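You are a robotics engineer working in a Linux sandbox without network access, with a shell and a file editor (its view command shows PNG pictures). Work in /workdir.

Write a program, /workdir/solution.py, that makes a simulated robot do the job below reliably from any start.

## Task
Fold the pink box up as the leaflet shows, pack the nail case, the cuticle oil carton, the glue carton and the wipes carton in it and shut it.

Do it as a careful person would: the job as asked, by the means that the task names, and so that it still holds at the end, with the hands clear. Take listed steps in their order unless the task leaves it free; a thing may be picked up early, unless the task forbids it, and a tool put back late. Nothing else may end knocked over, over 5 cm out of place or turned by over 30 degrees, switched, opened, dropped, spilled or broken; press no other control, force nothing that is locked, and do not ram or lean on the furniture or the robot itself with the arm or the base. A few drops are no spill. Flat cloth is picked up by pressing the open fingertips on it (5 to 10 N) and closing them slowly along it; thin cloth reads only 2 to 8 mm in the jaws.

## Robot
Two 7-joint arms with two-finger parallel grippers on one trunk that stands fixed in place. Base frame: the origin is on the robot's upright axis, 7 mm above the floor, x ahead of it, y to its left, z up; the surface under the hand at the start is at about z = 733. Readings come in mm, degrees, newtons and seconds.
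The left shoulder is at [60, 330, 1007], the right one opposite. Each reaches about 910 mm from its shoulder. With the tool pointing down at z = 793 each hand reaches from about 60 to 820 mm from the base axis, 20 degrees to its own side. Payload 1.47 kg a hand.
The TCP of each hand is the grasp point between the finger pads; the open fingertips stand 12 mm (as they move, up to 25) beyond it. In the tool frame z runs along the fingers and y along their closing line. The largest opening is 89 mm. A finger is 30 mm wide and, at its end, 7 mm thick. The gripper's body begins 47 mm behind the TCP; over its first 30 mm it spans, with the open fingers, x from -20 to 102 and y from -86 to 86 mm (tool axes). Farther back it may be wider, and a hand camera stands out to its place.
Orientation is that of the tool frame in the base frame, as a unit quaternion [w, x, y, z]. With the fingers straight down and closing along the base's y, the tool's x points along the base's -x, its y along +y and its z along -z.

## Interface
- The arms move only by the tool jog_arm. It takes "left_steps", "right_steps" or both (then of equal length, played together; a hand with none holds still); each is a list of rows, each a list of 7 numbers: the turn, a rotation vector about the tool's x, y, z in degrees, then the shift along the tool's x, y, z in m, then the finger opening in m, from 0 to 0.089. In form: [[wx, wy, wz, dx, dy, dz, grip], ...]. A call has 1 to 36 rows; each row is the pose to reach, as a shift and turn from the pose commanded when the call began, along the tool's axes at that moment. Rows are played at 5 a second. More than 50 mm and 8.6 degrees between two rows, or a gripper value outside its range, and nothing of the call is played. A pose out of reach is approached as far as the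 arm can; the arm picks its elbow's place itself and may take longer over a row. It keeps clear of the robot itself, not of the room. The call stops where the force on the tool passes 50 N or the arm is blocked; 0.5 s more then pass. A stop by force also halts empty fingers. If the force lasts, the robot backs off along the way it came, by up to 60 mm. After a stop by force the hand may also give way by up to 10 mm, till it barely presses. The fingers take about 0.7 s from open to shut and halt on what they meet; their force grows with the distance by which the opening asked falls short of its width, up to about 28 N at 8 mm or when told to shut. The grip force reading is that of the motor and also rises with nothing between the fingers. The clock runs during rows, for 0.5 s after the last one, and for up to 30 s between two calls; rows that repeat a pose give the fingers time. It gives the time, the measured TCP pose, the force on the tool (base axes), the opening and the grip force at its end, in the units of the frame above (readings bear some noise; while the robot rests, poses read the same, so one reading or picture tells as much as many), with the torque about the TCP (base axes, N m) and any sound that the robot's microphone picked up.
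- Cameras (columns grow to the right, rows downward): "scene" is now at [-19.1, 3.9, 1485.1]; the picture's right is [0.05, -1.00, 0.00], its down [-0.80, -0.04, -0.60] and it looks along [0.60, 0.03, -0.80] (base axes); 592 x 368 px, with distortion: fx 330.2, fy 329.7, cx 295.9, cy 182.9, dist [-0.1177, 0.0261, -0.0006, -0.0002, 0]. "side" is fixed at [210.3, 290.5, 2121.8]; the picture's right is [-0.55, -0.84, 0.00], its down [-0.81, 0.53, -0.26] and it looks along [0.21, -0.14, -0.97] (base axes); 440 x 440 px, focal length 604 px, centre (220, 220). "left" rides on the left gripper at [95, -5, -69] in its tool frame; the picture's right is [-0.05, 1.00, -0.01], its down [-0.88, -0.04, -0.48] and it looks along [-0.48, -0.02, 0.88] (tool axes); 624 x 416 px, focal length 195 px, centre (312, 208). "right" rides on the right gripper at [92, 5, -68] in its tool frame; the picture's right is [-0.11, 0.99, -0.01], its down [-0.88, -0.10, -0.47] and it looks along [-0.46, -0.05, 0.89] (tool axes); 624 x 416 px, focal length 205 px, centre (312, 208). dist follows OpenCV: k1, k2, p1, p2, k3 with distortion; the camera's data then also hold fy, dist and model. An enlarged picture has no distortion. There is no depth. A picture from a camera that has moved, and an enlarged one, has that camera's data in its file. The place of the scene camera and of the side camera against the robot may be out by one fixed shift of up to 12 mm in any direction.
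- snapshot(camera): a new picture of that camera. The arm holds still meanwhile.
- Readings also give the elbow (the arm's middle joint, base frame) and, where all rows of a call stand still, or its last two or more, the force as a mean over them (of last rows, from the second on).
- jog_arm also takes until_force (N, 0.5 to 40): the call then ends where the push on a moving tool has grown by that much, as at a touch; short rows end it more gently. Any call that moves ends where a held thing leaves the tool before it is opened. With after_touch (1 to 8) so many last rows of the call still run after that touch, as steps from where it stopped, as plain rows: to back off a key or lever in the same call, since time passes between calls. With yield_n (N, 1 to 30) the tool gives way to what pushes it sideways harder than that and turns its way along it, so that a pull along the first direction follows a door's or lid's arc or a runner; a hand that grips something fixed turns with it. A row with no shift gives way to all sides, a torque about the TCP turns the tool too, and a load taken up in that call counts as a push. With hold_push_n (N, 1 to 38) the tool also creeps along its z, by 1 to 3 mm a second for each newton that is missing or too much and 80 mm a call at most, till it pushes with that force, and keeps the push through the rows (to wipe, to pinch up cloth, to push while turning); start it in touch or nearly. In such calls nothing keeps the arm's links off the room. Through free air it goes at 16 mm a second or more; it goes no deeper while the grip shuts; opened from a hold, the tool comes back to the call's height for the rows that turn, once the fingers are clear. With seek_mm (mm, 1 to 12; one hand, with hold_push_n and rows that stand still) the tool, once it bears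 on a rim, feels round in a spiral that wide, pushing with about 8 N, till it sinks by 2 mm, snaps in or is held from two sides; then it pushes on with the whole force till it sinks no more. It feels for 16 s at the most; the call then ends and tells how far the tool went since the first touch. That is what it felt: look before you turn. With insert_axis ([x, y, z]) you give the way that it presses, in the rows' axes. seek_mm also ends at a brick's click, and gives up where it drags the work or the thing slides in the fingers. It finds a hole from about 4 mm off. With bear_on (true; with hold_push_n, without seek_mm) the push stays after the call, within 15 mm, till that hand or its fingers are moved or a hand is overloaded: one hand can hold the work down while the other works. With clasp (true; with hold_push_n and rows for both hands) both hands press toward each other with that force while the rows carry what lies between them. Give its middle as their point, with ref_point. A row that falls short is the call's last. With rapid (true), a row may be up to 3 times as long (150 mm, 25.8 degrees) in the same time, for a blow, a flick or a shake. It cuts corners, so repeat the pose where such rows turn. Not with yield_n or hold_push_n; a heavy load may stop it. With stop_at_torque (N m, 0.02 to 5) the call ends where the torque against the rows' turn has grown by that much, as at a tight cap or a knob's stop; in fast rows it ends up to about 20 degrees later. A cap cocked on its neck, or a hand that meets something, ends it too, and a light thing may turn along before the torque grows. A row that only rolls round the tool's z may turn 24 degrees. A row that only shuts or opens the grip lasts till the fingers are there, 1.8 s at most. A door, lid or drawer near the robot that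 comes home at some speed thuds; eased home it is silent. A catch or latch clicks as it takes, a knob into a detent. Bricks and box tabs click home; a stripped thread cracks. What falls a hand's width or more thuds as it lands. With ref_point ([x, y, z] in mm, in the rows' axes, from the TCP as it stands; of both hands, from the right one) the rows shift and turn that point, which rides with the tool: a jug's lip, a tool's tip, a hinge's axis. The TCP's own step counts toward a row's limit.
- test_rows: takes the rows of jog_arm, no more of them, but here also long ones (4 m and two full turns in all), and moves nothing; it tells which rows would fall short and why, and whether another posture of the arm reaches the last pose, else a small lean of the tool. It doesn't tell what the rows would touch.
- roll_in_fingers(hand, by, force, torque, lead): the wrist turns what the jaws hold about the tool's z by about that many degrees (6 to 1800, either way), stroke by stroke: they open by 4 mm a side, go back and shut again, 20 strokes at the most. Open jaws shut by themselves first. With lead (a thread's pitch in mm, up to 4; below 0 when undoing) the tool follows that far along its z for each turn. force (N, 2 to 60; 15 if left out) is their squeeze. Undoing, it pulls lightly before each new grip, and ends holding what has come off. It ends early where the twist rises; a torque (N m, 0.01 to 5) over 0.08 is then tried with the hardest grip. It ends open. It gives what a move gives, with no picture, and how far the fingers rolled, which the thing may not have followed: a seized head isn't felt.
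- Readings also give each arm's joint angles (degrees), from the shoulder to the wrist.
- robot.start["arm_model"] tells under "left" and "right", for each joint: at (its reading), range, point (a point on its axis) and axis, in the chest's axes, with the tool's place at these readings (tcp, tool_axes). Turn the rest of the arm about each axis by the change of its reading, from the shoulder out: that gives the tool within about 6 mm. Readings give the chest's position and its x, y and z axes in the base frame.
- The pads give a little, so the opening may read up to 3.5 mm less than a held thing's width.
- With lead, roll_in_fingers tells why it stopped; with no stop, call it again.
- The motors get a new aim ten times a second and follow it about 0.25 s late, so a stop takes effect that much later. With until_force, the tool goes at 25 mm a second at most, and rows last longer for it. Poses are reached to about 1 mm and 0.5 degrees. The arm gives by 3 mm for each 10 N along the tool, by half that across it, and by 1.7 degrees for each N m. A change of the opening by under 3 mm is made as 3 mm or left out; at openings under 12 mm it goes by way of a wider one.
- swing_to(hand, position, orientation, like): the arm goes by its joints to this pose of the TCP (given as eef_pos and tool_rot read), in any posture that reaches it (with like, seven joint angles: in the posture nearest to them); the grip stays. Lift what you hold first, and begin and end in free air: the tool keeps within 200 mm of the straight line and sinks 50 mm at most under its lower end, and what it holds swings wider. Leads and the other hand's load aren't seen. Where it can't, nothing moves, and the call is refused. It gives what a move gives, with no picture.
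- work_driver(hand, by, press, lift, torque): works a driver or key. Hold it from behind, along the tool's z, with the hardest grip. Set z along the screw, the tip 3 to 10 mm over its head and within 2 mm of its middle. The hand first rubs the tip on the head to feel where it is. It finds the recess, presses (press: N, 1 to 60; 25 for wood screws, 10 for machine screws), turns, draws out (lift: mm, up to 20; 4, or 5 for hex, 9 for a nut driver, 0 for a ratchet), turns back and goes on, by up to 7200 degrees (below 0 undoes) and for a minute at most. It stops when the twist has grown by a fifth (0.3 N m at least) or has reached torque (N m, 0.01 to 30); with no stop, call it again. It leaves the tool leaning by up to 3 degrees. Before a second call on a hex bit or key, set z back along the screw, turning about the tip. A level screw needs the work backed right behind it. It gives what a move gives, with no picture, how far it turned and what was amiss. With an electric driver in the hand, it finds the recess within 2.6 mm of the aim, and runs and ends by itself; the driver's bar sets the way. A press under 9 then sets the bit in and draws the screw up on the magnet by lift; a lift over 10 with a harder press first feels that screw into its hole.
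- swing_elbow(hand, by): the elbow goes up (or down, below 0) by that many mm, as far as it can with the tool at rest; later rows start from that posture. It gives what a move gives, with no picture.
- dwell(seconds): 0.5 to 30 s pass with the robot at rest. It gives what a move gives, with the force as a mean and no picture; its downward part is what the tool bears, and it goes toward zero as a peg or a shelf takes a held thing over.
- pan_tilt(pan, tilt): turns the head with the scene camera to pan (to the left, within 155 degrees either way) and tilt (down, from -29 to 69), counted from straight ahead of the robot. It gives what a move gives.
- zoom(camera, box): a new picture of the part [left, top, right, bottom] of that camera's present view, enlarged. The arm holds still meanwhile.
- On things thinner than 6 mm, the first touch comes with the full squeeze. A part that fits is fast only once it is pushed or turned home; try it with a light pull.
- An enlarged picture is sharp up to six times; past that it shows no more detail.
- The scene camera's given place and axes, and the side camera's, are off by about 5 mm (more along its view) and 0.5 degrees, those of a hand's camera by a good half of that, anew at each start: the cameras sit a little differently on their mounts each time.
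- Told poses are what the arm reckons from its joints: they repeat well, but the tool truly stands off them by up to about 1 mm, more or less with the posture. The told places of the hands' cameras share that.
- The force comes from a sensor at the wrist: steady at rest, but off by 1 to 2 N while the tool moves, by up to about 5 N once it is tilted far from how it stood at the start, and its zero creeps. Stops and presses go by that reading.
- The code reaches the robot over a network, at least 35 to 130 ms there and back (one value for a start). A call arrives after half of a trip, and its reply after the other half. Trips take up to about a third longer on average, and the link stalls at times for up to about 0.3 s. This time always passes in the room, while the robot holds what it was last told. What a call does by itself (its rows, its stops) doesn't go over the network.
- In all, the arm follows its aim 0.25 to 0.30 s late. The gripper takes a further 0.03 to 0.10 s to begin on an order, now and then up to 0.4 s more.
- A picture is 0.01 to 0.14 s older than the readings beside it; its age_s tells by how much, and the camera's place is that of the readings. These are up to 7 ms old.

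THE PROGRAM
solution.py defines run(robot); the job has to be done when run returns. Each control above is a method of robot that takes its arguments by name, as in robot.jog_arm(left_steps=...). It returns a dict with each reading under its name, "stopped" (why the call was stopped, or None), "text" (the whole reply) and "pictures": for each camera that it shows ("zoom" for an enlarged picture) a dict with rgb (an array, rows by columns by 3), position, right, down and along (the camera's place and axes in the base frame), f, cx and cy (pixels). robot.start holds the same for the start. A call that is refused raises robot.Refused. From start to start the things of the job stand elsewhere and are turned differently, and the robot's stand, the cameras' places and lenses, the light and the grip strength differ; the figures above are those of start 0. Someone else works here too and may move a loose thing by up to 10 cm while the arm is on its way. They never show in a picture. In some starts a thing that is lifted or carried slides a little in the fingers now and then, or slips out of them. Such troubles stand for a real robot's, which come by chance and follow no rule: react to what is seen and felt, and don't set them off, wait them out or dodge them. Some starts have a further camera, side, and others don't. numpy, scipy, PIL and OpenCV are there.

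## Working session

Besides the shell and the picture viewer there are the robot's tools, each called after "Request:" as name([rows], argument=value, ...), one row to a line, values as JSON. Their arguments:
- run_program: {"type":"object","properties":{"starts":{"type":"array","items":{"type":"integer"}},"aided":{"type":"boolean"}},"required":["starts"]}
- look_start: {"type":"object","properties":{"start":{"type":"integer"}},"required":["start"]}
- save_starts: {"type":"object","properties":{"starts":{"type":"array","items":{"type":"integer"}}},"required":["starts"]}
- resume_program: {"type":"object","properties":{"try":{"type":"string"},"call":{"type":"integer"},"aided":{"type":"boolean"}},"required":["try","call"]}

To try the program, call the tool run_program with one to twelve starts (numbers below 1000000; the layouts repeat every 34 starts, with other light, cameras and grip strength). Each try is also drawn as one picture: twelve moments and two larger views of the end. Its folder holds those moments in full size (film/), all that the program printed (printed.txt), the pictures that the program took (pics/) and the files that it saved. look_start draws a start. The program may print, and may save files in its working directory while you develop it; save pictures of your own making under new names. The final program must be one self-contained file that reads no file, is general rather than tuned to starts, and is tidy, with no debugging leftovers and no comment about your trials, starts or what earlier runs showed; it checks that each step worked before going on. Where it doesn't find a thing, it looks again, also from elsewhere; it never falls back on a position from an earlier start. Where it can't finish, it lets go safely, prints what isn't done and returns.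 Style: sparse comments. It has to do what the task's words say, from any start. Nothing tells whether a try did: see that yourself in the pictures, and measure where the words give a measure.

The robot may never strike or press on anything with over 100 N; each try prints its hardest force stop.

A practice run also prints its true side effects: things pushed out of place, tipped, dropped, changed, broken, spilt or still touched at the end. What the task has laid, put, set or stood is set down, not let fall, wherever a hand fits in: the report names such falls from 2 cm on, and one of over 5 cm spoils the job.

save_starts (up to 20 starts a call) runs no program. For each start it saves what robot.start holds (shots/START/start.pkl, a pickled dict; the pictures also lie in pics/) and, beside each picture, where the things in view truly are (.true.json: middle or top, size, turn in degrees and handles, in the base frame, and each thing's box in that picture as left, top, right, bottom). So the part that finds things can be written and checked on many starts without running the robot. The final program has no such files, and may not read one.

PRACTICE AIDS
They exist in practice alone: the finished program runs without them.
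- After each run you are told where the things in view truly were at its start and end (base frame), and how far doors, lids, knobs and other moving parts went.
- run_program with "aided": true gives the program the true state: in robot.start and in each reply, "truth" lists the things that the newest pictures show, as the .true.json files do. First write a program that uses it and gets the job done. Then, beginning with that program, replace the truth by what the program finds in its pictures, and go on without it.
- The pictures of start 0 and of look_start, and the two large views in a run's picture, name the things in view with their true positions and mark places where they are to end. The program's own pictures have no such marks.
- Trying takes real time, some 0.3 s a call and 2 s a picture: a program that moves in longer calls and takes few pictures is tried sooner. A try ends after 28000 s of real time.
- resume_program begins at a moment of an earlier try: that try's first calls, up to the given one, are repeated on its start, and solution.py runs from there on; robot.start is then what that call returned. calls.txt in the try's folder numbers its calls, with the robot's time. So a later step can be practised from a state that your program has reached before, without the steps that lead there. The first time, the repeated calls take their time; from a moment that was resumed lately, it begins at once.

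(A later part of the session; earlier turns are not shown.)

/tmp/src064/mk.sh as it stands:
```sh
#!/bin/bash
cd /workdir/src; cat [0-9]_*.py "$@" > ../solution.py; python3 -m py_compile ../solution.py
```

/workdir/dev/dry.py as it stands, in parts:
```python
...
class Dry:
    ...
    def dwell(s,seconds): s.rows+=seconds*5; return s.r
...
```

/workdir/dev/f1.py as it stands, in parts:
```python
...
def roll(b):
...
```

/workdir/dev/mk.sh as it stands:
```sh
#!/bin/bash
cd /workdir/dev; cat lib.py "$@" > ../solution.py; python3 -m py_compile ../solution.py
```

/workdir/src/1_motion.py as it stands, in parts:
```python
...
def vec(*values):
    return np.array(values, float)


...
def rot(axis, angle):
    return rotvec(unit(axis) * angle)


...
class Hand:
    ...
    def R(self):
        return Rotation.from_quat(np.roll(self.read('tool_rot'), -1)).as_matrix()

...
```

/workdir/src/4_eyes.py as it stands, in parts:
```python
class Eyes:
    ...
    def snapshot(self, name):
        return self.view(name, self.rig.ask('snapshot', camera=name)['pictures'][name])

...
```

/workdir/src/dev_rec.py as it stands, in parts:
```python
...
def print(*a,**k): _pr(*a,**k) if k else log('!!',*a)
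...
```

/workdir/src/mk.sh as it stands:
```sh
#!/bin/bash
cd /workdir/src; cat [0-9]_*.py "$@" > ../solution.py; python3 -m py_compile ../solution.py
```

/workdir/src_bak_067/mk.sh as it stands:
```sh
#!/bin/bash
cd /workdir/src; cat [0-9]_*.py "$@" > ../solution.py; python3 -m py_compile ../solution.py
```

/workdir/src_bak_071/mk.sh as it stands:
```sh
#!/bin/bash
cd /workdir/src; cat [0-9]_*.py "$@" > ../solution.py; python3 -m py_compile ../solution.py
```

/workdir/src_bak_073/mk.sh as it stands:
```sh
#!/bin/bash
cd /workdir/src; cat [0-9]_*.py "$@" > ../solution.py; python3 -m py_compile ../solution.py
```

Request:
run_program(starts=[102,104,109,111,124,126,127,129,130,100])

```text
start 102: the program ran to its end; ended at 631 s after 402 calls; force stops 0; side effects: none; picture: runs/076_start102/film.png
truly, at the start (base frame, mm): pink box middle [547.0, 198.0, 734.0], turned 23.0 degrees; nail case middle [621.0, -285.0, 745.0], turned 5.0 degrees; pink box inside top [546.0, 199.0, 736.0], turned 23.0 degrees; cuticle oil carton middle [614.0, -214.0, 748.0], turned -174.0 degrees; glue carton middle [634.0, -155.0, 747.0], turned -172.0 degrees; wipes carton middle [600.0, -100.0, 747.0], turned -77.0 degrees; order tray middle [623.0, -189.0, 738.0], turned 94.0 degrees; pink box left side middle [445.0, 154.0, 734.0], turned to 0.0 degrees (shut 90.0, open 0.0); pink box left back ear middle [400.0, 260.0, 734.0], turned to 0.0 degrees (shut 90.0, open 0.0); pink box left front ear middle [492.0, 46.0, 734.0], turned to -0.0 degrees (shut 90.0, open 0.0); pink box back wall middle [501.0, 304.0, 734.0], turned to -0.0 degrees (shut 90.0, open 0.0); pink box front wall middle [593.0, 91.0, 734.0], turned to -0.0 degrees (shut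 90.0, open 0.0); pink box wall top middle [603.0, 66.0, 734.0], turned to -0.0 degrees (shut 90.0, open 0.0); pink box inner wall middle [614.0, 42.0, 734.0], turned to 0.0 degrees (shut 90.0, open 0.0); pink box left lid wing middle [364.0, 369.0, 734.0], turned to 0.0 degrees (shut 90.0, open 0.0); pink box right side middle [649.0, 242.0, 734.0], turned to -0.0 degrees (shut 90.0, open 0.0)
truly, at the end (base frame, mm): pink box middle [521.0, 104.0, 734.0], turned 5.0 degrees; nail case middle [483.0, 132.0, 744.0], turned 5.0 degrees; pink box inside top [521.0, 106.0, 736.0], turned 5.0 degrees; cuticle oil carton middle [499.0, 61.0, 747.0], turned -175.0 degrees; glue carton middle [552.0, 152.0, 745.0], turned -175.0 degrees; wipes carton middle [557.0, 105.0, 746.0], turned -175.0 degrees; pink box wall top middle [528.0, 16.0, 783.0], turned to 86.0 degrees (shut 90.0, open 0.0); pink box right back ear middle [573.0, 197.0, 759.0], turned to 89.4 degrees (shut 90.0, open 0.0); pink box back wall middle [513.0, 196.0, 759.0], turned to 87.3 degrees (shut 90.0, open 0.0); order tray middle [623.0, -189.0, 738.0], turned 94.0 degrees; pink box lid middle [520.0, 111.0, 784.0], turned to 91.8 degrees (shut 90.0, open 0.0); pink box left back ear middle [454.0, 187.0, 758.0], turned to 89.4 degrees (shut 90.0, open 0.0); pink box lid flap middle [528.0, 24.0, 766.0], turned to 86.4 degrees (shut 90.0, open 0.0); pink box front wall middle [529.0, 12.0, 759.0], turned to 89.5 degrees (shut 90.0, open 0.0); pink box inner wall middle [528.0, 19.0, 759.0], turned to 94.5 degrees (shut 90.0, open 0.0); pink box right front ear middle [586.0, 21.0, 759.0], turned to 89.6 degrees (shut 90.0, open 0.0)
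truly, parts that move: pink box left side turns from 90 (shut) to 0 (open) degrees: 0 at the start, 0 to 151.4 on the way, 90.1 at the end; pink box left back ear turns from 90 (shut) to 0 (open) degrees: 0 at the start, -47.2 to 160.1 on the way, 89.4 at the end; pink box left front ear turns from 90 (shut) to 0 (open) degrees: -0 at the start, -47.2 to 160.8 on the way, 89.6 at the end; pink box back wall turns from 90 (shut) to 0 (open) degrees: -0 at the start, -0 to 89.6 on the way, 87.3 at the end; pink box front wall turns from 90 (shut) to 0 (open) degrees: -0 at the start, -0.7 to 90.5 on the way, 89.5 at the end; pink box wall top turns from 90 (shut) to 0 (open) degrees: -0 at the start, -0 to 98.1 on the way, 86 at the end; pink box inner wall turns from 90 (shut) to 0 (open) degrees: 0 at the start, 0 to 108.7 on the way, 94.5 at the end; pink box left lid wing turns from 90 (shut) to 0 (open) degrees: 0 at the start, 0 to 157.8 on the way, 89.1 at the end
The box is folded, packed and shut.

start 104: the program ran to its end; ended at 630 s after 399 calls; force stops 0; side effects: none; picture: runs/076_start104/film.png
truly, at the start (base frame, mm): pink box middle [546.0, 213.0, 736.0], turned -15.0 degrees; nail case middle [650.0, -39.0, 748.0], turned -112.0 degrees; pink box inside top [546.0, 215.0, 737.0], turned -15.0 degrees; cuticle oil carton middle [639.0, -110.0, 750.0], turned -15.0 degrees; glue carton middle [663.0, -167.0, 748.0], turned -12.0 degrees; wipes carton middle [615.0, -221.0, 748.0], turned -103.0 degrees; order tray middle [656.0, -138.0, 739.0], turned -101.0 degrees; pink box left side middle [439.0, 242.0, 736.0], turned to 0.0 degrees (shut 90.0, open 0.0); pink box left front ear middle [409.0, 129.0, 736.0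], turned to -0.0 degrees (shut 90.0, open 0.0); pink box front wall middle [516.0, 102.0, 736.0], turned to -0.0 degrees (shut 90.0, open 0.0); pink box wall top middle [509.0, 75.0, 736.0], turned to -0.0 degrees (shut 90.0, open 0.0); pink box left back ear middle [469.0, 353.0, 736.0], turned to 0.0 degrees (shut 90.0, open 0.0); pink box inner wall middle [502.0, 49.0, 736.0], turned to 0.0 degrees (shut 90.0, open 0.0); pink box back wall middle [576.0, 325.0, 736.0], turned to -0.0 degrees (shut 90.0, open 0.0); pink box right side middle [653.0, 185.0, 736.0], turned to 0.0 degrees (shut 90.0, open 0.0); pink box right front ear middle [622.0, 71.0, 736.0], turned to -0.0 degrees (shut 90.0, open 0.0)
truly, at the end (base frame, mm): pink box middle [525.0, 147.0, 736.0], turned 9.0 degrees; nail case middle [485.0, 174.0, 746.0], turned 9.0 degrees; pink box inside top [525.0, 149.0, 737.0], turned 9.0 degrees; cuticle oil carton middle [507.0, 104.0, 749.0], turned 9.0 degrees; glue carton middle [550.0, 198.0, 747.0], turned 9.0 degrees; wipes carton middle [561.0, 153.0, 747.0], turned -171.0 degrees; pink box right back ear middle [570.0, 244.0, 760.0], turned to 89.4 degrees (shut 90.0, open 0.0); pink box back wall middle [510.0, 239.0, 760.0], turned to 87.3 degrees (shut 90.0, open 0.0); pink box lid middle [524.0, 154.0, 785.0], turned to 91.7 degrees (shut 90.0, open 0.0); pink box left back ear middle [452.0, 225.0, 760.0], turned to 89.4 degrees (shut 90.0, open 0.0); pink box right lid wing middle [605.0, 164.0, 767.0], turned to 89.2 degrees (shut 90.0, open 0.0); order tray middle [655.0, -139.0, 739.0], turned -101.0 degrees; pink box right side middle [611.0, 161.0, 760.0], turned to 89.1 degrees (shut 90.0, open 0.0); pink box wall top middle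 [539.0, 60.0, 784.0], turned to 86.5 degrees (shut 90.0, open 0.0); pink box left lid wing middle [443.0, 138.0, 767.0], turned to 89.1 degrees (shut 90.0, open 0.0); pink box lid flap middle [538.0, 68.0, 768.0], turned to 86.5 degrees (shut 90.0, open 0.0)
truly, parts that move: pink box left side turns from 90 (shut) to 0 (open) degrees: 0 at the start, 0 to 151.1 on the way, 90.1 at the end; pink box left front ear turns from 90 (shut) to 0 (open) degrees: -0 at the start, -46.3 to 159.7 on the way, 89.6 at the end; pink box front wall turns from 90 (shut) to 0 (open) degrees: -0 at the start, -0.4 to 90.5 on the way, 89.5 at the end; pink box wall top turns from 90 (shut) to 0 (open) degrees: -0 at the start, -0 to 98 on the way, 86.5 at the end; pink box left back ear turns from 90 (shut) to 0 (open) degrees: 0 at the start, -46.3 to 159.6 on the way, 89.4 at the end; pink box inner wall turns from 90 (shut) to 0 (open) degrees: 0 at the start, 0 to 108.9 on the way, 94 at the end; pink box back wall turns from 90 (shut) to 0 (open) degrees: -0 at the start, -0 to 89.7 on the way, 87.3 at the end; pink box right side turns from 90 (shut) to 0 (open) degrees: 0 at the start, 0 to 150.1 on the way, 89.1 at the end
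The box is folded, packed and shut.

start 109: the program ran to its end; ended at 668 s after 416 calls; force stops 0; side effects: none; picture: runs/076_start109/film.png
truly, at the start (base frame, mm): pink box middle [645.0, 252.0, 747.0], turned 14.0 degrees; nail case middle [658.0, -238.0, 758.0], turned -154.0 degrees; pink box inside top [645.0, 253.0, 748.0], turned 14.0 degrees; cuticle oil carton middle [572.0, -133.0, 762.0], turned 45.0 degrees; glue carton middle [641.0, -164.0, 759.0], turned 49.0 degrees; wipes carton middle [559.0, -80.0, 758.0], turned 37.0 degrees; pink box left side middle [538.0, 225.0, 747.0], turned to 0.0 degrees (shut 90.0, open 0.0); order tray middle [610.0, -162.0, 750.0], turned 137.0 degrees; pink box left back ear middle [510.0, 337.0, 747.0], turned to 0.0 degrees (shut 90.0, open 0.0); pink box left front ear middle [566.0, 111.0, 747.0], turned to 0.0 degrees (shut 90.0, open 0.0); pink box left lid wing middle [491.0, 450.0, 747.0], turned to 0.0 degrees (shut 90.0, open 0.0); pink box back wall middle [617.0, 364.0, 747.0], turned to -0.0 degrees (shut 90.0, open 0.0); pink box front wall middle [673.0, 140.0, 747.0], turned to -0.0 degrees (shut 90.0, open 0.0); pink box wall top middle [680.0, 113.0, 747.0], turned to -0.0 degrees (shut 90.0, open 0.0)
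truly, at the end (base frame, mm): pink box middle [564.0, 125.0, 747.0], turned 18.0 degrees; nail case middle [520.0, 146.0, 757.0], turned 18.0 degrees; pink box inside top [564.0, 126.0, 748.0], turned 18.0 degrees; cuticle oil carton middle [553.0, 77.0, 761.0], turned 18.0 degrees; glue carton middle [582.0, 179.0, 758.0], turned 18.0 degrees; wipes carton middle [600.0, 135.0, 757.0], turned 18.0 degrees; pink box right back ear middle [593.0, 227.0, 771.0], turned to 89.4 degrees (shut 90.0, open 0.0); pink box back wall middle [535.0, 213.0, 771.0], turned to 87.3 degrees (shut 90.0, open 0.0); order tray middle [610.0, -162.0, 750.0], turned 137.0 degrees; pink box lid middle [562.0, 132.0, 796.0], turned to 91.8 degrees (shut 90.0, open 0.0); pink box left back ear middle [480.0, 191.0, 771.0], turned to 89.4 degrees (shut 90.0, open 0.0); pink box wall top middle [591.0, 41.0, 795.0], turned to 89.9 degrees (shut 90.0, open 0.0); pink box right lid wing middle [640.0, 154.0, 778.0], turned to 92.1 degrees (shut 90.0, open 0.0); pink box left front ear middle [537.0, 23.0, 771.0], turned to 89.6 degrees (shut 90.0, open 0.0); pink box right side middle [646.0, 152.0, 771.0], turned to 89.9 degrees (shut 90.0, open 0.0); pink box lid flap middle [589.0, 48.0, 778.0], turned to 86.4 degrees (shut 90.0, open 0.0)
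truly, parts that move: pink box left side turns from 90 (shut) to 0 (open) degrees: 0 at the start, 0 to 150.9 on the way, 89.9 at the end; pink box left back ear turns from 90 (shut) to 0 (open) degrees: 0 at the start, -45.6 to 159.9 on the way, 89.4 at the end; pink box left front ear turns from 90 (shut) to 0 (open) degrees: 0 at the start, -45.6 to 161.7 on the way, 89.6 at the end; pink box left lid wing turns from 90 (shut) to 0 (open) degrees: 0 at the start, 0 to 163 on the way, 92.4 at the end; pink box back wall turns from 90 (shut) to 0 (open) degrees: -0 at the start, -0 to 89.3 on the way, 87.3 at the end; pink box front wall turns from 90 (shut) to 0 (open) degrees: -0 at the start, -0.2 to 90.6 on the way, 89.5 at the end; pink box wall top turns from 90 (shut) to 0 (open) degrees: -0 at the start, -0.1 to 97.9 on the way, 89.9 at the end; pink box lid turns from 90 (shut) to 0 (open) degrees: -0 at the start, -1.2 to 91.8 on the way, 91.8 at the end
The box is folded, packed and shut.

start 111: the program ran to its end; ended at 628 s after 402 calls; force stops 0; side effects: none; picture: runs/076_start111/film.png
truly, at the start (base frame, mm): pink box middle [499.0, 432.0, 734.0], turned 11.0 degrees; nail case middle [644.0, -21.0, 747.0], turned 129.0 degrees; pink box inside top [498.0, 433.0, 736.0], turned 11.0 degrees; cuticle oil carton middle [595.0, 27.0, 748.0], turned -120.0 degrees; glue carton middle [549.0, 68.0, 747.0], turned -134.0 degrees; wipes carton middle [533.0, 129.0, 747.0], turned 179.0 degrees; order tray middle [587.0, 51.0, 738.0], turned 135.0 degrees; pink box left front ear middle [412.0, 296.0, 734.0], turned to -0.0 degrees (shut 90.0, open 0.0); pink box left side middle [390.0, 411.0, 734.0], turned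 to 0.0 degrees (shut 90.0, open 0.0); pink box front wall middle [520.0, 318.0, 734.0], turned to -0.0 degrees (shut 90.0, open 0.0); pink box wall top middle [525.0, 291.0, 734.0], turned to -0.0 degrees (shut 90.0, open 0.0); pink box inner wall middle [530.0, 265.0, 734.0], turned to 0.0 degrees (shut 90.0, open 0.0); pink box left back ear middle [368.0, 524.0, 734.0], turned to 0.0 degrees (shut 90.0, open 0.0); pink box right front ear middle [629.0, 337.0, 734.0], turned to -0.0 degrees (shut 90.0, open 0.0); pink box back wall middle [477.0, 545.0, 734.0], turned to -0.0 degrees (shut 90.0, open 0.0); pink box right side middle [607.0, 453.0, 734.0], turned to 0.0 degrees (shut 90.0, open 0.0)
truly, at the end (base frame, mm): pink box middle [418.0, 300.0, 734.0], turned 11.0 degrees; nail case middle [378.0, 327.0, 746.0], turned -169.0 degrees; pink box inside top [418.0, 302.0, 736.0], turned 11.0 degrees; cuticle oil carton middle [402.0, 257.0, 747.0], turned -169.0 degrees; glue carton middle [443.0, 353.0, 745.0], turned -170.0 degrees; wipes carton middle [454.0, 305.0, 746.0], turned -169.0 degrees; pink box right lid wing middle [498.0, 319.0, 764.0], turned to 89.9 degrees (shut 90.0, open 0.0); pink box right side middle [503.0, 316.0, 759.0], turned to 89.6 degrees (shut 90.0, open 0.0); pink box lid middle [417.0, 307.0, 782.0], turned to 92.7 degrees (shut 90.0, open 0.0); pink box wall top middle [434.0, 213.0, 783.0], turned to 89.5 degrees (shut 90.0, open 0.0); pink box right back ear middle [461.0, 398.0, 759.0], turned to 89.4 degrees (shut 90.0, open 0.0); pink box right front ear middle [491.0, 224.0, 759.0], turned to 89.6 degrees (shut 90.0, open 0.0); pink box lid flap middle [433.0, 221.0, 763.0], turned to 85.5 degrees (shut 90.0,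 open 0.0); pink box inner wall middle [434.0, 217.0, 759.0], turned to 91.0 degrees (shut 90.0, open 0.0); pink box back wall middle [401.0, 392.0, 759.0], turned to 87.3 degrees (shut 90.0, open 0.0); pink box front wall middle [435.0, 210.0, 759.0], turned to 89.5 degrees (shut 90.0, open 0.0)
truly, parts that move: pink box left front ear turns from 90 (shut) to 0 (open) degrees: -0 at the start, -39.7 to 159.2 on the way, 89.6 at the end; pink box left side turns from 90 (shut) to 0 (open) degrees: 0 at the start, 0 to 149.3 on the way, 89.2 at the end; pink box front wall turns from 90 (shut) to 0 (open) degrees: -0 at the start, -0.3 to 90.5 on the way, 89.5 at the end; pink box wall top turns from 90 (shut) to 0 (open) degrees: -0 at the start, -0 to 98.1 on the way, 89.5 at the end; pink box inner wall turns from 90 (shut) to 0 (open) degrees: 0 at the start, 0 to 109.2 on the way, 91 at the end; pink box left back ear turns from 90 (shut) to 0 (open) degrees: 0 at the start, -39.6 to 160.5 on the way, 89.4 at the end; pink box right front ear turns from 90 (shut) to 0 (open) degrees: -0 at the start, -45.7 to 160.3 on the way, 89.6 at the end; pink box back wall turns from 90 (shut) to 0 (open) degrees: -0 at the start, -0 to 89.4 on the way, 87.3 at the end
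The box is folded, packed and shut.

start 124: the program ran to its end; ended at 691 s after 433 calls; force stops 0; side effects: none; picture: runs/076_start124/film.png
truly, at the start (base frame, mm): pink box middle [513.0, 364.0, 740.0], turned -17.0 degrees; nail case middle [617.0, -37.0, 751.0], turned -26.0 degrees; pink box inside top [514.0, 366.0, 741.0], turned -17.0 degrees; cuticle oil carton middle [572.0, 9.0, 755.0], turned 73.0 degrees; glue carton middle [520.0, 44.0, 752.0], turned -147.0 degrees; wipes carton middle [447.0, 67.0, 751.0], turned -124.0 degrees; order tray middle [545.0, 22.0, 743.0], turned 151.0 degrees; pink box back wall middle [546.0, 475.0, 740.0], turned to -0.0 degrees (shut 90.0, open 0.0); pink box left side middle [407.0, 395.0, 740.0], turned to 0.0 degrees (shut 90.0, open 0.0); pink box left back ear middle [440.0, 506.0, 740.0], turned to 0.0 degrees (shut 90.0, open 0.0); pink box right side middle [619.0, 332.0, 740.0], turned to 0.0 degrees (shut 90.0, open 0.0); pink box right back ear middle [652.0, 443.0, 740.0], turned to 0.0 degrees (shut 90.0, open 0.0); pink box front wall middle [480.0, 253.0, 740.0], turned to -0.0 degrees (shut 90.0, open 0.0); pink box left front ear middle [374.0, 283.0, 740.0], turned to -0.0 degrees (shut 90.0, open 0.0); pink box wall top middle [472.0, 227.0, 740.0], turned to -0.0 degrees (shut 90.0, open 0.0); pink box lid middle [578.0, 581.0, 740.0], turned to 0.0 degrees (shut 90.0, open 0.0)
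truly, at the end (base frame, mm): pink box middle [452.0, 279.0, 740.0], turned 6.0 degrees; nail case middle [416.0, 307.0, 750.0], turned 6.0 degrees; pink box inside top [452.0, 280.0, 741.0], turned 6.0 degrees; cuticle oil carton middle [433.0, 236.0, 754.0], turned 6.0 degrees; glue carton middle [482.0, 328.0, 751.0], turned -174.0 degrees; wipes carton middle [490.0, 282.0, 750.0], turned 6.0 degrees; pink box lid middle [451.0, 286.0, 790.0], turned to 91.4 degrees (shut 90.0, open 0.0); pink box right lid wing middle [534.0, 291.0, 771.0], turned to 89.0 degrees (shut 90.0, open 0.0); pink box right side middle [538.0, 288.0, 764.0], turned to 89.1 degrees (shut 90.0, open 0.0); pink box right back ear middle [503.0, 373.0, 764.0], turned to 89.4 degrees (shut 90.0, open 0.0); pink box wall top middle [461.0, 191.0, 788.0], turned to 85.9 degrees (shut 90.0, open 0.0); pink box back wall middle [443.0, 371.0, 764.0], turned to 87.2 degrees (shut 90.0, open 0.0); pink box right front ear middle [518.0, 197.0, 764.0], turned to 89.6 degrees (shut 90.0, open 0.0); pink box lid flap middle [460.0, 199.0, 773.0], turned to 87.4 degrees (shut 90.0, open 0.0); pink box inner wall middle [461.0, 194.0, 765.0], turned to 93.9 degrees (shut 90.0, open 0.0); pink box front wall middle [461.0, 187.0, 764.0], turned to 89.4 degrees (shut 90.0, open 0.0)
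truly, parts that move: pink box back wall turns from 90 (shut) to 0 (open) degrees: -0 at the start, -0 to 89.6 on the way, 87.2 at the end; pink box left side turns from 90 (shut) to 0 (open) degrees: 0 at the start, 0 to 150.3 on the way, 89.7 at the end; pink box left back ear turns from 90 (shut) to 0 (open) degrees: 0 at the start, -43.4 to 160 on the way, 89.4 at the end; pink box right side turns from 90 (shut) to 0 (open) degrees: 0 at the start, 0 to 149.5 on the way, 89.1 at the end; pink box right back ear turns from 90 (shut) to 0 (open) degrees: 0 at the start, -39.5 to 160.7 on the way, 89.4 at the end; pink box front wall turns from 90 (shut) to 0 (open) degrees: -0 at the start, -0.2 to 90.6 on the way, 89.4 at the end; pink box left front ear turns from 90 (shut) to 0 (open) degrees: -0 at the start, -43.4 to 159.1 on the way, 89.6 at the end; pink box wall top turns from 90 (shut) to 0 (open) degrees: -0 at the start, -0.1 to 98.1 on the way, 85.9 at the end
Trouble: a finger met something above the nail case
The box is folded, packed and shut.

start 126: the program ran to its end; ended at 649 s after 416 calls; force stops 0; side effects: none; picture: runs/076_start126/film.png
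truly, at the start (base frame, mm): pink box middle [473.0, 345.0, 735.0], turned 25.0 degrees; nail case middle [707.0, -89.0, 746.0], turned 88.0 degrees; pink box inside top [472.0, 347.0, 736.0], turned 25.0 degrees; cuticle oil carton middle [666.0, -29.0, 749.0], turned -175.0 degrees; glue carton middle [655.0, 10.0, 747.0], turned -172.0 degrees; wipes carton middle [651.0, 74.0, 746.0], turned -15.0 degrees; order tray middle [683.0, -12.0, 738.0], turned 110.0 degrees; pink box left side middle [372.0, 299.0, 735.0], turned to 0.0 degrees (shut 90.0, open 0.0); pink box left front ear middle [422.0, 192.0, 735.0], turned to -0.0 degrees (shut 90.0, open 0.0); pink box left back ear middle [324.0, 403.0, 735.0], turned to 0.0 degrees (shut 90.0, open 0.0); pink box front wall middle [521.0, 240.0, 735.0], turned to -0.0 degrees (shut 90.0, open 0.0); pink box wall top middle [533.0, 215.0, 735.0], turned to -0.0 degrees (shut 90.0, open 0.0); pink box inner wall middle [544.0, 191.0, 735.0], turned to 0.0 degrees (shut 90.0, open 0.0); pink box back wall middle [424.0, 450.0, 735.0], turned to -0.0 degrees (shut 90.0, open 0.0); pink box right side middle [573.0, 392.0, 735.0], turned to 0.0 degrees (shut 90.0, open 0.0); pink box right front ear middle [622.0, 285.0, 735.0], turned to -0.0 degrees (shut 90.0, open 0.0)
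truly, at the end (base frame, mm): pink box middle [486.0, 222.0, 735.0], turned 1.0 degrees; nail case middle [452.0, 254.0, 745.0], turned -179.0 degrees; pink box inside top [486.0, 224.0, 736.0], turned 1.0 degrees; cuticle oil carton middle [464.0, 180.0, 748.0], turned -179.0 degrees; glue carton middle [519.0, 271.0, 746.0], turned -178.0 degrees; wipes carton middle [523.0, 221.0, 745.0], turned 1.0 degrees; pink box lid middle [486.0, 229.0, 784.0], turned to 91.8 degrees (shut 90.0, open 0.0); pink box right back ear middle [544.0, 312.0, 759.0], turned to 89.4 degrees (shut 90.0, open 0.0); pink box right lid wing middle [568.0, 228.0, 765.0], turned to 90.0 degrees (shut 90.0, open 0.0); pink box back wall middle [484.0, 315.0, 759.0], turned to 87.3 degrees (shut 90.0, open 0.0); pink box right side middle [573.0, 224.0, 759.0], turned to 90.2 degrees (shut 90.0, open 0.0); pink box left back ear middle [424.0, 309.0, 759.0], turned to 89.4 degrees (shut 90.0, open 0.0); pink box wall top middle [488.0, 134.0, 783.0], turned to 91.0 degrees (shut 90.0, open 0.0); pink box left lid wing middle [404.0, 224.0, 765.0], turned to 88.6 degrees (shut 90.0, open 0.0); pink box lid flap middle [488.0, 141.0, 766.0], turned to 86.4 degrees (shut 90.0, open 0.0); pink box left side middle [399.0, 220.0, 759.0], turned to 89.4 degrees (shut 90.0, open 0.0)
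truly, parts that move: pink box left side turns from 90 (shut) to 0 (open) degrees: 0 at the start, 0 to 150.2 on the way, 89.4 at the end; pink box left front ear turns from 90 (shut) to 0 (open) degrees: -0 at the start, -42.9 to 161.7 on the way, 89.6 at the end; pink box left back ear turns from 90 (shut) to 0 (open) degrees: 0 at the start, -42.8 to 159.4 on the way, 89.4 at the end; pink box front wall turns from 90 (shut) to 0 (open) degrees: -0 at the start, -0.6 to 90.6 on the way, 89.5 at the end; pink box wall top turns from 90 (shut) to 0 (open) degrees: -0 at the start, -0.1 to 98.1 on the way, 91 at the end; pink box inner wall turns from 90 (shut) to 0 (open) degrees: 0 at the start, 0 to 109.3 on the way, 89.6 at the end; pink box back wall turns from 90 (shut) to 0 (open) degrees: -0 at the start, -0 to 89.1 on the way, 87.3 at the end; pink box right side turns from 90 (shut) to 0 (open) degrees: 0 at the start, 0 to 153.1 on the way, 90.2 at the end
The box is folded, packed and shut.

start 127: the program ran to its end; ended at 638 s after 407 calls; force stops 0; side effects: none; picture: runs/076_start127/film.png
truly, at the start (base frame, mm): pink box middle [544.0, 410.0, 733.0], turned -8.0 degrees; nail case middle [692.0, 55.0, 745.0], turned 180.0 degrees; pink box inside top [545.0, 412.0, 735.0], turned -8.0 degrees; cuticle oil carton middle [647.0, -7.0, 748.0], turned -64.0 degrees; glue carton middle [587.0, -26.0, 746.0], turned -134.0 degrees; wipes carton middle [528.0, -84.0, 745.0], turned 122.0 degrees; pink box left front ear middle [418.0, 309.0, 733.0], turned to -0.0 degrees (shut 90.0, open 0.0); pink box front wall middle [528.0, 295.0, 733.0], turned to -0.0 degrees (shut 90.0, open 0.0); pink box wall top middle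 [524.0, 268.0, 733.0], turned to -0.0 degrees (shut 90.0, open 0.0); pink box left side middle [435.0, 426.0, 733.0], turned to 0.0 degrees (shut 90.0, open 0.0); pink box inner wall middle [520.0, 242.0, 733.0], turned to 0.0 degrees (shut 90.0, open 0.0); order tray middle [621.0, -4.0, 736.0], turned -147.0 degrees; pink box right front ear middle [637.0, 278.0, 733.0], turned to -0.0 degrees (shut 90.0, open 0.0); pink box left back ear middle [451.0, 540.0, 733.0], turned to 0.0 degrees (shut 90.0, open 0.0); pink box right side middle [654.0, 394.0, 733.0], turned to 0.0 degrees (shut 90.0, open 0.0); pink box back wall middle [561.0, 525.0, 733.0], turned to -0.0 degrees (shut 90.0, open 0.0)
truly, at the end (base frame, mm): pink box middle [525.0, 215.0, 733.0], turned 0.0 degrees; nail case middle [492.0, 247.0, 744.0], turned 180.0 degrees; pink box inside top [525.0, 217.0, 735.0], turned 0.0 degrees; cuticle oil carton middle [500.0, 174.0, 747.0], turned 180.0 degrees; glue carton middle [562.0, 259.0, 745.0], turned 180.0 degrees; wipes carton middle [562.0, 214.0, 744.0], turned 179.0 degrees; pink box lid middle [525.0, 222.0, 782.0], turned to 92.0 degrees (shut 90.0, open 0.0); pink box right back ear middle [586.0, 303.0, 758.0], turned to 89.4 degrees (shut 90.0, open 0.0); pink box back wall middle [526.0, 308.0, 757.0], turned to 87.3 degrees (shut 90.0, open 0.0); pink box left back ear middle [466.0, 304.0, 758.0], turned to 89.4 degrees (shut 90.0, open 0.0); pink box right lid wing middle [607.0, 218.0, 764.0], turned to 89.7 degrees (shut 90.0, open 0.0); pink box right side middle [612.0, 214.0, 757.0], turned to 89.2 degrees (shut 90.0, open 0.0); pink box left lid wing middle [443.0, 219.0, 764.0], turned to 89.6 degrees (shut 90.0, open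 0.0); pink box wall top middle [524.0, 126.0, 781.0], turned to 88.3 degrees (shut 90.0, open 0.0); pink box left side middle [438.0, 216.0, 757.0], turned to 89.3 degrees (shut 90.0, open 0.0); pink box lid flap middle [524.0, 134.0, 764.0], turned to 86.1 degrees (shut 90.0, open 0.0)
truly, parts that move: pink box left front ear turns from 90 (shut) to 0 (open) degrees: -0 at the start, -41.6 to 160 on the way, 89.6 at the end; pink box front wall turns from 90 (shut) to 0 (open) degrees: -0 at the start, -0.1 to 90.6 on the way, 89.5 at the end; pink box wall top turns from 90 (shut) to 0 (open) degrees: -0 at the start, -0.1 to 98.1 on the way, 88.3 at the end; pink box left side turns from 90 (shut) to 0 (open) degrees: 0 at the start, 0 to 149.8 on the way, 89.3 at the end; pink box inner wall turns from 90 (shut) to 0 (open) degrees: 0 at the start, 0 to 108.9 on the way, 92.2 at the end; pink box right front ear turns from 90 (shut) to 0 (open) degrees: -0 at the start, -42 to 160.2 on the way, 89.6 at the end; pink box left back ear turns from 90 (shut) to 0 (open) degrees: 0 at the start, -41.6 to 161 on the way, 89.4 at the end; pink box right side turns from 90 (shut) to 0 (open) degrees: 0 at the start, 0 to 150.1 on the way, 89.2 at the end
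The box is folded, packed and shut.

start 129: the program ran to its end; ended at 677 s after 443 calls; force stops 0; side effects: none; picture: runs/076_start129/film.png
truly, at the start (base frame, mm): pink box middle [508.0, 245.0, 751.0], turned -152.0 degrees; nail case middle [466.0, -192.0, 763.0], turned 128.0 degrees; pink box inside top [509.0, 243.0, 753.0], turned -152.0 degrees; cuticle oil carton middle [540.0, -179.0, 766.0], turned 85.0 degrees; glue carton middle [593.0, -220.0, 764.0], turned 57.0 degrees; wipes carton middle [672.0, -194.0, 763.0], turned 75.0 degrees; order tray middle [561.0, -195.0, 754.0], turned -7.0 degrees; pink box right side middle [410.0, 193.0, 751.0], turned to 0.0 degrees (shut 90.0, open 0.0); pink box right back ear middle [464.0, 91.0, 751.0], turned to 0.0 degrees (shut 90.0, open 0.0); pink box back wall middle [562.0, 142.0, 751.0], turned to -0.0 degrees (shut 90.0, open 0.0); pink box right front ear middle [356.0, 298.0, 751.0], turned to -0.0 degrees (shut 90.0, open 0.0); pink box front wall middle [455.0, 347.0, 751.0], turned to -0.0 degrees (shut 90.0, open 0.0); pink box right lid wing middle [525.0, -5.0, 751.0], turned to 0.0 degrees (shut 90.0, open 0.0); pink box wall top middle [442.0, 372.0, 751.0], turned to -0.0 degrees (shut 90.0, open 0.0); pink box left side middle [606.0, 296.0, 751.0], turned to 0.0 degrees (shut 90.0, open 0.0); pink box inner wall middle [430.0, 395.0, 751.0], turned to 0.0 degrees (shut 90.0, open 0.0)
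truly, at the end (base frame, mm): pink box middle [460.0, 143.0, 751.0], turned -20.0 degrees; nail case middle [440.0, 185.0, 762.0], turned 160.0 degrees; pink box inside top [460.0, 145.0, 753.0], turned -20.0 degrees; cuticle oil carton middle [425.0, 112.0, 765.0], turned -20.0 degrees; glue carton middle [508.0, 174.0, 763.0], turned -20.0 degrees; wipes carton middle [496.0, 128.0, 762.0], turned -20.0 degrees; pink box back wall middle [492.0, 230.0, 775.0], turned to 87.3 degrees (shut 90.0, open 0.0); pink box right back ear middle [546.0, 205.0, 775.0], turned to 89.4 degrees (shut 90.0, open 0.0); order tray middle [561.0, -195.0, 754.0], turned -7.0 degrees; pink box left back ear middle [435.0, 247.0, 775.0], turned to 89.4 degrees (shut 90.0, open 0.0); pink box lid middle [462.0, 150.0, 800.0], turned to 92.0 degrees (shut 90.0, open 0.0); pink box right lid wing middle [538.0, 118.0, 782.0], turned to 90.3 degrees (shut 90.0, open 0.0); pink box right side middle [541.0, 113.0, 775.0], turned to 90.1 degrees (shut 90.0, open 0.0); pink box right front ear middle [483.0, 40.0, 775.0], turned to 89.6 degrees (shut 90.0, open 0.0); pink box left lid wing middle [385.0, 175.0, 782.0], turned to 91.5 degrees (shut 90.0, open 0.0); pink box wall top middle [429.0, 60.0, 800.0], turned to 83.3 degrees (shut 90.0, open 0.0)
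truly, parts that move: pink box right side turns from 90 (shut) to 0 (open) degrees: 0 at the start, 0 to 153.4 on the way, 90.1 at the end; pink box right back ear turns from 90 (shut) to 0 (open) degrees: 0 at the start, -53.7 to 160.6 on the way, 89.4 at the end; pink box back wall turns from 90 (shut) to 0 (open) degrees: -0 at the start, -0 to 89.2 on the way, 87.3 at the end; pink box right front ear turns from 90 (shut) to 0 (open) degrees: -0 at the start, -53.8 to 161.4 on the way, 89.6 at the end; pink box front wall turns from 90 (shut) to 0 (open) degrees: -0 at the start, -0.2 to 90.5 on the way, 89.5 at the end; pink box right lid wing turns from 90 (shut) to 0 (open) degrees: 0 at the start, -0.1 to 160.2 on the way, 90.3 at the end; pink box wall top turns from 90 (shut) to 0 (open) degrees: -0 at the start, -0.1 to 97.9 on the way, 83.3 at the end; pink box left side turns from 90 (shut) to 0 (open) degrees: 0 at the start, 0 to 150.7 on the way, 90 at the end
Trouble: it stands at 4 degrees
The box is folded, packed and shut.

start 130: the program ran to its end; ended at 699 s after 473 calls; force stops 0; side effects: none; picture: runs/076_start130/film.png
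truly, at the start (base frame, mm): pink box middle [531.0, 277.0, 738.0], turned 25.0 degrees; nail case middle [555.0, -62.0, 750.0], turned 78.0 degrees; pink box inside top [530.0, 278.0, 739.0], turned 25.0 degrees; cuticle oil carton middle [497.0, -175.0, 752.0], turned 157.0 degrees; glue carton middle [541.0, -120.0, 751.0], turned 155.0 degrees; wipes carton middle [520.0, -242.0, 749.0], turned 160.0 degrees; order tray middle [528.0, -147.0, 741.0], turned -100.0 degrees; pink box left side middle [430.0, 229.0, 738.0], turned to 0.0 degrees (shut 90.0, open 0.0); pink box left back ear middle [382.0, 334.0, 738.0], turned to 0.0 degrees (shut 90.0, open 0.0); pink box left front ear middle [481.0, 123.0, 738.0], turned to -0.0 degrees (shut 90.0, open 0.0); pink box back wall middle [481.0, 381.0, 738.0], turned to -0.0 degrees (shut 90.0, open 0.0); pink box front wall middle [580.0, 172.0, 738.0], turned to -0.0 degrees (shut 90.0, open 0.0); pink box wall top middle [592.0, 147.0, 738.0], turned to -0.0 degrees (shut 90.0, open 0.0); pink box left lid wing middle [342.0, 441.0, 738.0], turned to 0.0 degrees (shut 90.0, open 0.0); pink box inner wall middle [603.0, 123.0, 738.0], turned to 0.0 degrees (shut 90.0, open 0.0); pink box right side middle [631.0, 324.0, 738.0], turned to 0.0 degrees (shut 90.0, open 0.0)
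truly, at the end (base frame, mm): pink box middle [466.0, 160.0, 738.0], turned 14.0 degrees; nail case middle [424.0, 183.0, 749.0], turned -166.0 degrees; pink box inside top [466.0, 162.0, 739.0], turned 14.0 degrees; cuticle oil carton middle [452.0, 115.0, 751.0], turned -166.0 degrees; glue carton middle [488.0, 213.0, 750.0], turned -166.0 degrees; wipes carton middle [503.0, 167.0, 748.0], turned -166.0 degrees; pink box right lid wing middle [545.0, 184.0, 769.0], turned to 90.9 degrees (shut 90.0, open 0.0); pink box lid middle [465.0, 167.0, 787.0], turned to 91.6 degrees (shut 90.0, open 0.0); order tray middle [528.0, -147.0, 741.0], turned -100.0 degrees; pink box back wall middle [444.0, 250.0, 762.0], turned to 87.3 degrees (shut 90.0, open 0.0); pink box right side middle [551.0, 182.0, 762.0], turned to 89.3 degrees (shut 90.0, open 0.0); pink box left back ear middle [387.0, 231.0, 762.0], turned to 89.4 degrees (shut 90.0, open 0.0); box leaflet middle [841.0, 254.0, 869.0], turned -78.0 degrees; pink box wall top middle [488.0, 74.0, 786.0], turned to 85.7 degrees (shut 90.0, open 0.0); pink box right front ear middle [544.0, 89.0, 762.0], turned to 89.6 degrees (shut 90.0, open 0.0); pink box left lid wing middle [387.0, 144.0, 769.0], turned to 93.1 degrees (shut 90.0, open 0.0)
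truly, parts that move: pink box left side turns from 90 (shut) to 0 (open) degrees: 0 at the start, 0 to 150.7 on the way, 89.8 at the end; pink box left back ear turns from 90 (shut) to 0 (open) degrees: 0 at the start, -44.8 to 159.3 on the way, 89.4 at the end; pink box left front ear turns from 90 (shut) to 0 (open) degrees: -0 at the start, -44.9 to 159.8 on the way, 89.6 at the end; pink box back wall turns from 90 (shut) to 0 (open) degrees: -0 at the start, -0 to 89.4 on the way, 87.3 at the end; pink box front wall turns from 90 (shut) to 0 (open) degrees: -0 at the start, -0.1 to 90.5 on the way, 89.4 at the end; pink box wall top turns from 90 (shut) to 0 (open) degrees: -0 at the start, -0.1 to 97.6 on the way, 85.7 at the end; pink box left lid wing turns from 90 (shut) to 0 (open) degrees: 0 at the start, 0 to 164.6 on the way, 93.1 at the end; pink box inner wall turns from 90 (shut) to 0 (open) degrees: 0 at the start, 0 to 108.7 on the way, 93.8 at the end
Trouble: a finger met something above the cuticle oil carton
Trouble: the lid jams
Trouble: the lid jams
The box is folded, packed and shut.

start 100: the program ran to its end; ended at 619 s after 400 calls; force stops 0; side effects: none; picture: runs/076_start100/film.png
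truly, at the start (base frame, mm): pink box middle [513.0, 246.0, 737.0], turned 7.0 degrees; nail case middle [678.0, -45.0, 748.0], turned -49.0 degrees; pink box inside top [512.0, 248.0, 738.0], turned 7.0 degrees; cuticle oil carton middle [597.0, -42.0, 751.0], turned 99.0 degrees; glue carton middle [559.0, -45.0, 749.0], turned -79.0 degrees; wipes carton middle [494.0, -52.0, 748.0], turned -25.0 degrees; order tray middle [589.0, -65.0, 740.0], turned 178.0 degrees; pink box left side middle [403.0, 232.0, 737.0], turned to 0.0 degrees (shut 90.0, open 0.0); pink box back wall middle [498.0, 361.0, 737.0], turned to -0.0 degrees (shut 90.0, open 0.0); pink box left back ear middle [388.0, 347.0, 737.0], turned to 0.0 degrees (shut 90.0, open 0.0); pink box front wall middle [527.0, 132.0, 737.0], turned to -0.0 degrees (shut 90.0, open 0.0); pink box left front ear middle [418.0, 116.0, 737.0], turned to -0.0 degrees (shut 90.0, open 0.0); pink box right side middle [622.0, 260.0, 737.0], turned to 0.0 degrees (shut 90.0, open 0.0); pink box wall top middle [531.0, 104.0, 737.0], turned to -0.0 degrees (shut 90.0, open 0.0); pink box right back ear middle [608.0, 375.0, 737.0], turned to 0.0 degrees (shut 90.0, open 0.0); pink box inner wall middle [534.0, 78.0, 737.0], turned to 0.0 degrees (shut 90.0, open 0.0)
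truly, at the end (base frame, mm): pink box middle [463.0, 154.0, 737.0], turned 5.0 degrees; nail case middle [424.0, 182.0, 747.0], turned 5.0 degrees; pink box inside top [463.0, 156.0, 738.0], turned 5.0 degrees; cuticle oil carton middle [443.0, 111.0, 750.0], turned 5.0 degrees; glue carton middle [493.0, 202.0, 748.0], turned -174.0 degrees; wipes carton middle [500.0, 156.0, 747.0], turned 5.0 degrees; pink box back wall middle [454.0, 246.0, 761.0], turned to 87.3 degrees (shut 90.0, open 0.0); pink box lid middle [462.0, 161.0, 786.0], turned to 92.1 degrees (shut 90.0, open 0.0); pink box right lid wing middle [544.0, 165.0, 767.0], turned to 90.3 degrees (shut 90.0, open 0.0); pink box right side middle [549.0, 162.0, 761.0], turned to 89.5 degrees (shut 90.0, open 0.0); order tray middle [589.0, -65.0, 740.0], turned 178.0 degrees; box leaflet middle [827.0, 378.0, 868.0], turned -78.0 degrees; pink box left back ear middle [395.0, 237.0, 761.0], turned to 89.4 degrees (shut 90.0, open 0.0); pink box wall top middle [471.0, 66.0, 785.0], turned to 85.8 degrees (shut 90.0, open 0.0); pink box right front ear middle [528.0, 71.0, 761.0], turned to 89.6 degrees (shut 90.0, open 0.0); pink box left lid wing middle [381.0, 150.0, 767.0], turned to 89.4 degrees (shut 90.0, open 0.0)
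truly, parts that move: pink box left side turns from 90 (shut) to 0 (open) degrees: 0 at the start, 0 to 151.2 on the way, 90 at the end; pink box back wall turns from 90 (shut) to 0 (open) degrees: -0 at the start, -0 to 89.5 on the way, 87.3 at the end; pink box left back ear turns from 90 (shut) to 0 (open) degrees: 0 at the start, -46.5 to 159.8 on the way, 89.4 at the end; pink box front wall turns from 90 (shut) to 0 (open) degrees: -0 at the start, -0.2 to 90.5 on the way, 89.5 at the end; pink box left front ear turns from 90 (shut) to 0 (open) degrees: -0 at the start, -46.5 to 161.1 on the way, 89.6 at the end; pink box right side turns from 90 (shut) to 0 (open) degrees: 0 at the start, 0 to 151.1 on the way, 89.5 at the end; pink box wall top turns from 90 (shut) to 0 (open) degrees: -0 at the start, -0 to 98.1 on the way, 85.8 at the end; pink box right back ear turns from 90 (shut) to 0 (open) degrees: 0 at the start, -45.5 to 158.4 on the way, 89.4 at the end
The box is folded, packed and shut.
```

View /workdir/runs/076_start130/film.png

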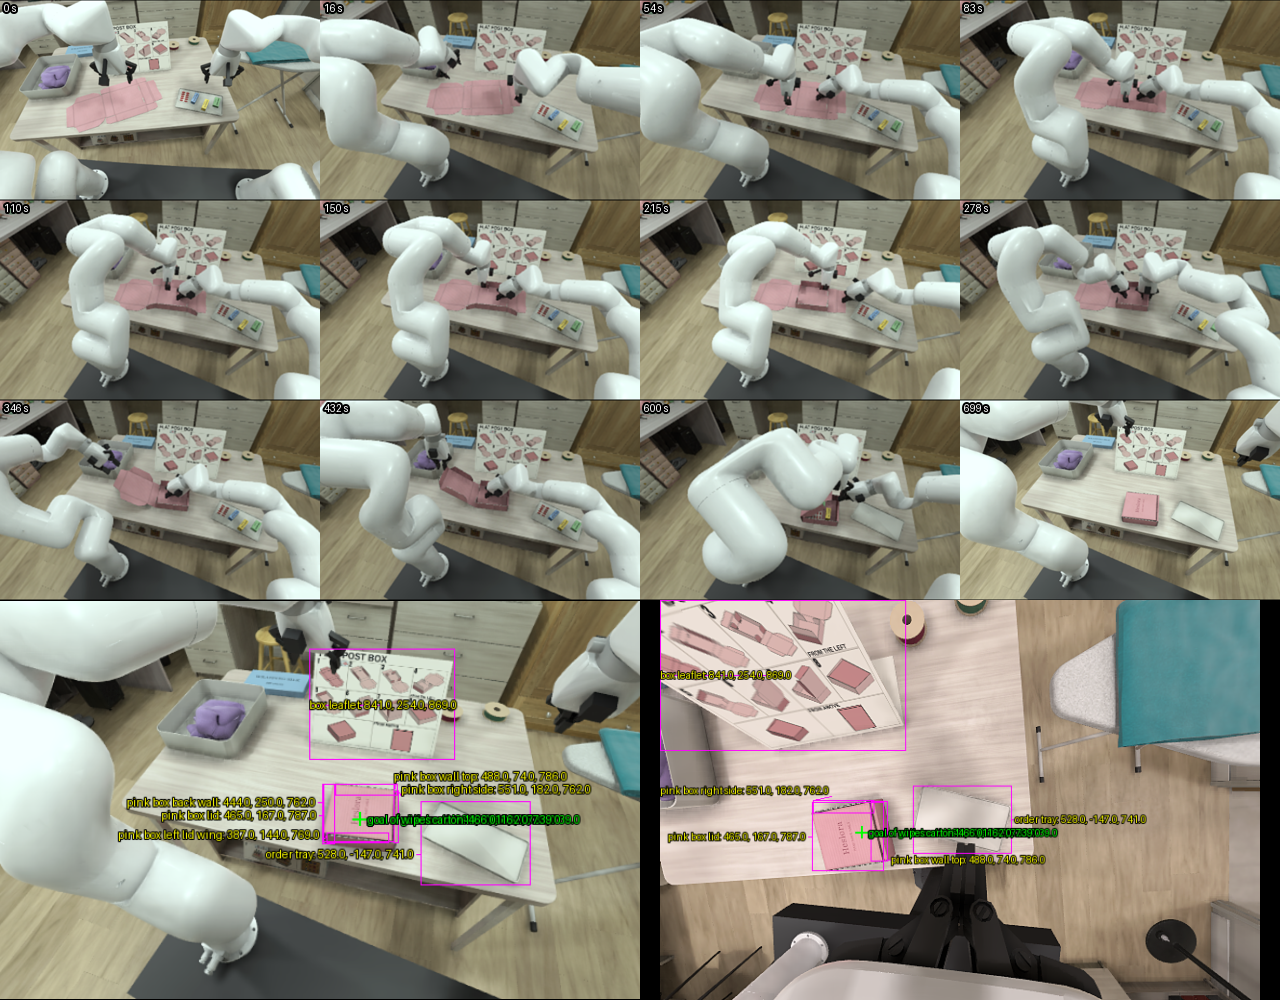

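```bash
cd /workdir; ls runs/076_start130 runs/076_start130/film; ls runs/076_start130/pics | tail -30 | tr '\n' ' '; tail -95 runs/076_start130/calls.txt | cut -c1-150 | head -70
```

```text
runs/076_start130:
calls.txt
film
film.png
pics
printed.txt
solution.py

runs/076_start130/film:
00_0s.png
01_16s.png
02_54s.png
03_83s.png
04_110s.png
05_150s.png
06_215s.png
07_278s.png
08_346s.png
09_432s.png
10_600s.png
11_699s.png
464_zoom.json 464_zoom.png 465_left.json 465_left.png 466_right.json 466_right.png 468_zoom.json 468_zoom.png 469_left.json 469_left.png 470_right.json 470_right.png 488_zoom.json 488_zoom.png 489_left.json 489_left.png 490_right.json 490_right.png 492_zoom.json 492_zoom.png 493_left.json 493_left.png 494_right.json 494_right.png 516_zoom.json 516_zoom.png 517_left.json 517_left.png 518_right.json 518_right.png 379 553.2 s jog_arm
380 554.9 s jog_arm
381 559.0 s jog_arm
382 559.1 s zoom
383 559.2 s snapshot
384 559.2 s snapshot
385 560.8 s jog_arm
386 564.0 s jog_arm
387 565.4 s jog_arm
388 567.3 s jog_arm
389 567.4 s snapshot
390 567.5 s zoom
391 567.5 s zoom
392 570.4 s jog_arm
393 570.5 s zoom
394 570.5 s snapshot
395 570.6 s snapshot
396 573.8 s jog_arm
397 573.8 s zoom
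398 573.9 s snapshot
399 574.0 s snapshot
400 576.7 s jog_arm
401 577.9 s jog_arm
402 579.1 s jog_arm
403 581.2 s jog_arm
404 583.1 s jog_arm
405 589.5 s jog_arm
406 590.9 s jog_arm
407 591.8 s jog_arm
408 593.0 s jog_arm
409 594.2 s jog_arm
410 595.1 s jog_arm
411 596.5 s jog_arm
412 597.5 s jog_arm
413 598.9 s jog_arm
414 600.4 s jog_arm
415 601.4 s jog_arm
416 603.0 s jog_arm
417 605.9 s jog_arm
418 608.6 s swing_to
419 611.8 s jog_arm
420 611.8 s zoom
421 611.9 s snapshot
422 612.0 s snapshot
423 618.4 s jog_arm
424 618.4 s zoom
425 618.5 s snapshot
426 618.5 s snapshot
427 621.3 s jog_arm
428 622.4 s jog_arm
429 623.6 s jog_arm
430 626.9 s jog_arm
431 631.3 s jog_arm
432 632.6 s jog_arm
433 633.6 s jog_arm
434 634.8 s jog_arm
435 636.0 s jog_arm
436 636.9 s jog_arm
437 638.3 s jog_arm
438 640.0 s jog_arm
439 641.6 s jog_arm
440 642.6 s jog_arm
441 644.3 s jog_arm
442 647.4 s jog_arm
443 647.5 s zoom
444 647.5 s snapshot
445 647.6 s snapshot
446 651.5 s jog_arm
447 651.6 s zoom
448 651.6 s snapshot
```

```bash
cd /workdir && cat > src/dev_e.py <<'E'

def run(robot):
    np.set_printoptions(precision=1,suppress=True,linewidth=200)
    from PIL import Image
    T={}
    r=robot.dwell(seconds=0.5); T.update({t['name']:t for t in r.get('truth',[])})
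    for c in('scene','left','right'):
        s=robot.snapshot(camera=c); T.update({t['name']:t for t in s.get('truth',[])})
    B=T['pink box']; R=rot(Z,B['yaw']); c=vec(*B['centre'])-1.5*Z; print(c,B['yaw'],B.get('tilt'))
    for h in('left','right'):
        Q=R.T@Rotation.from_quat(np.roll(r[h+'_tool_rot'],-1)).as_matrix()
        print(h,(r[h+'_eef_pos']-c)@R,Q[:,2].round(2).tolist(),Q[:,0].round(2).tolist(),r[h+'_opening'],vec(*r[h+'_wrist_force'])@R,(vec(*r[h+'_ft_torque'])@R).round(2).tolist(),r[h+'_joint angles'])
    print({k[9:]:t['now'] for k,t in T.items() if 'now' in t})
E
src/mk.sh dev_e.py
```

```text
(no output)
```

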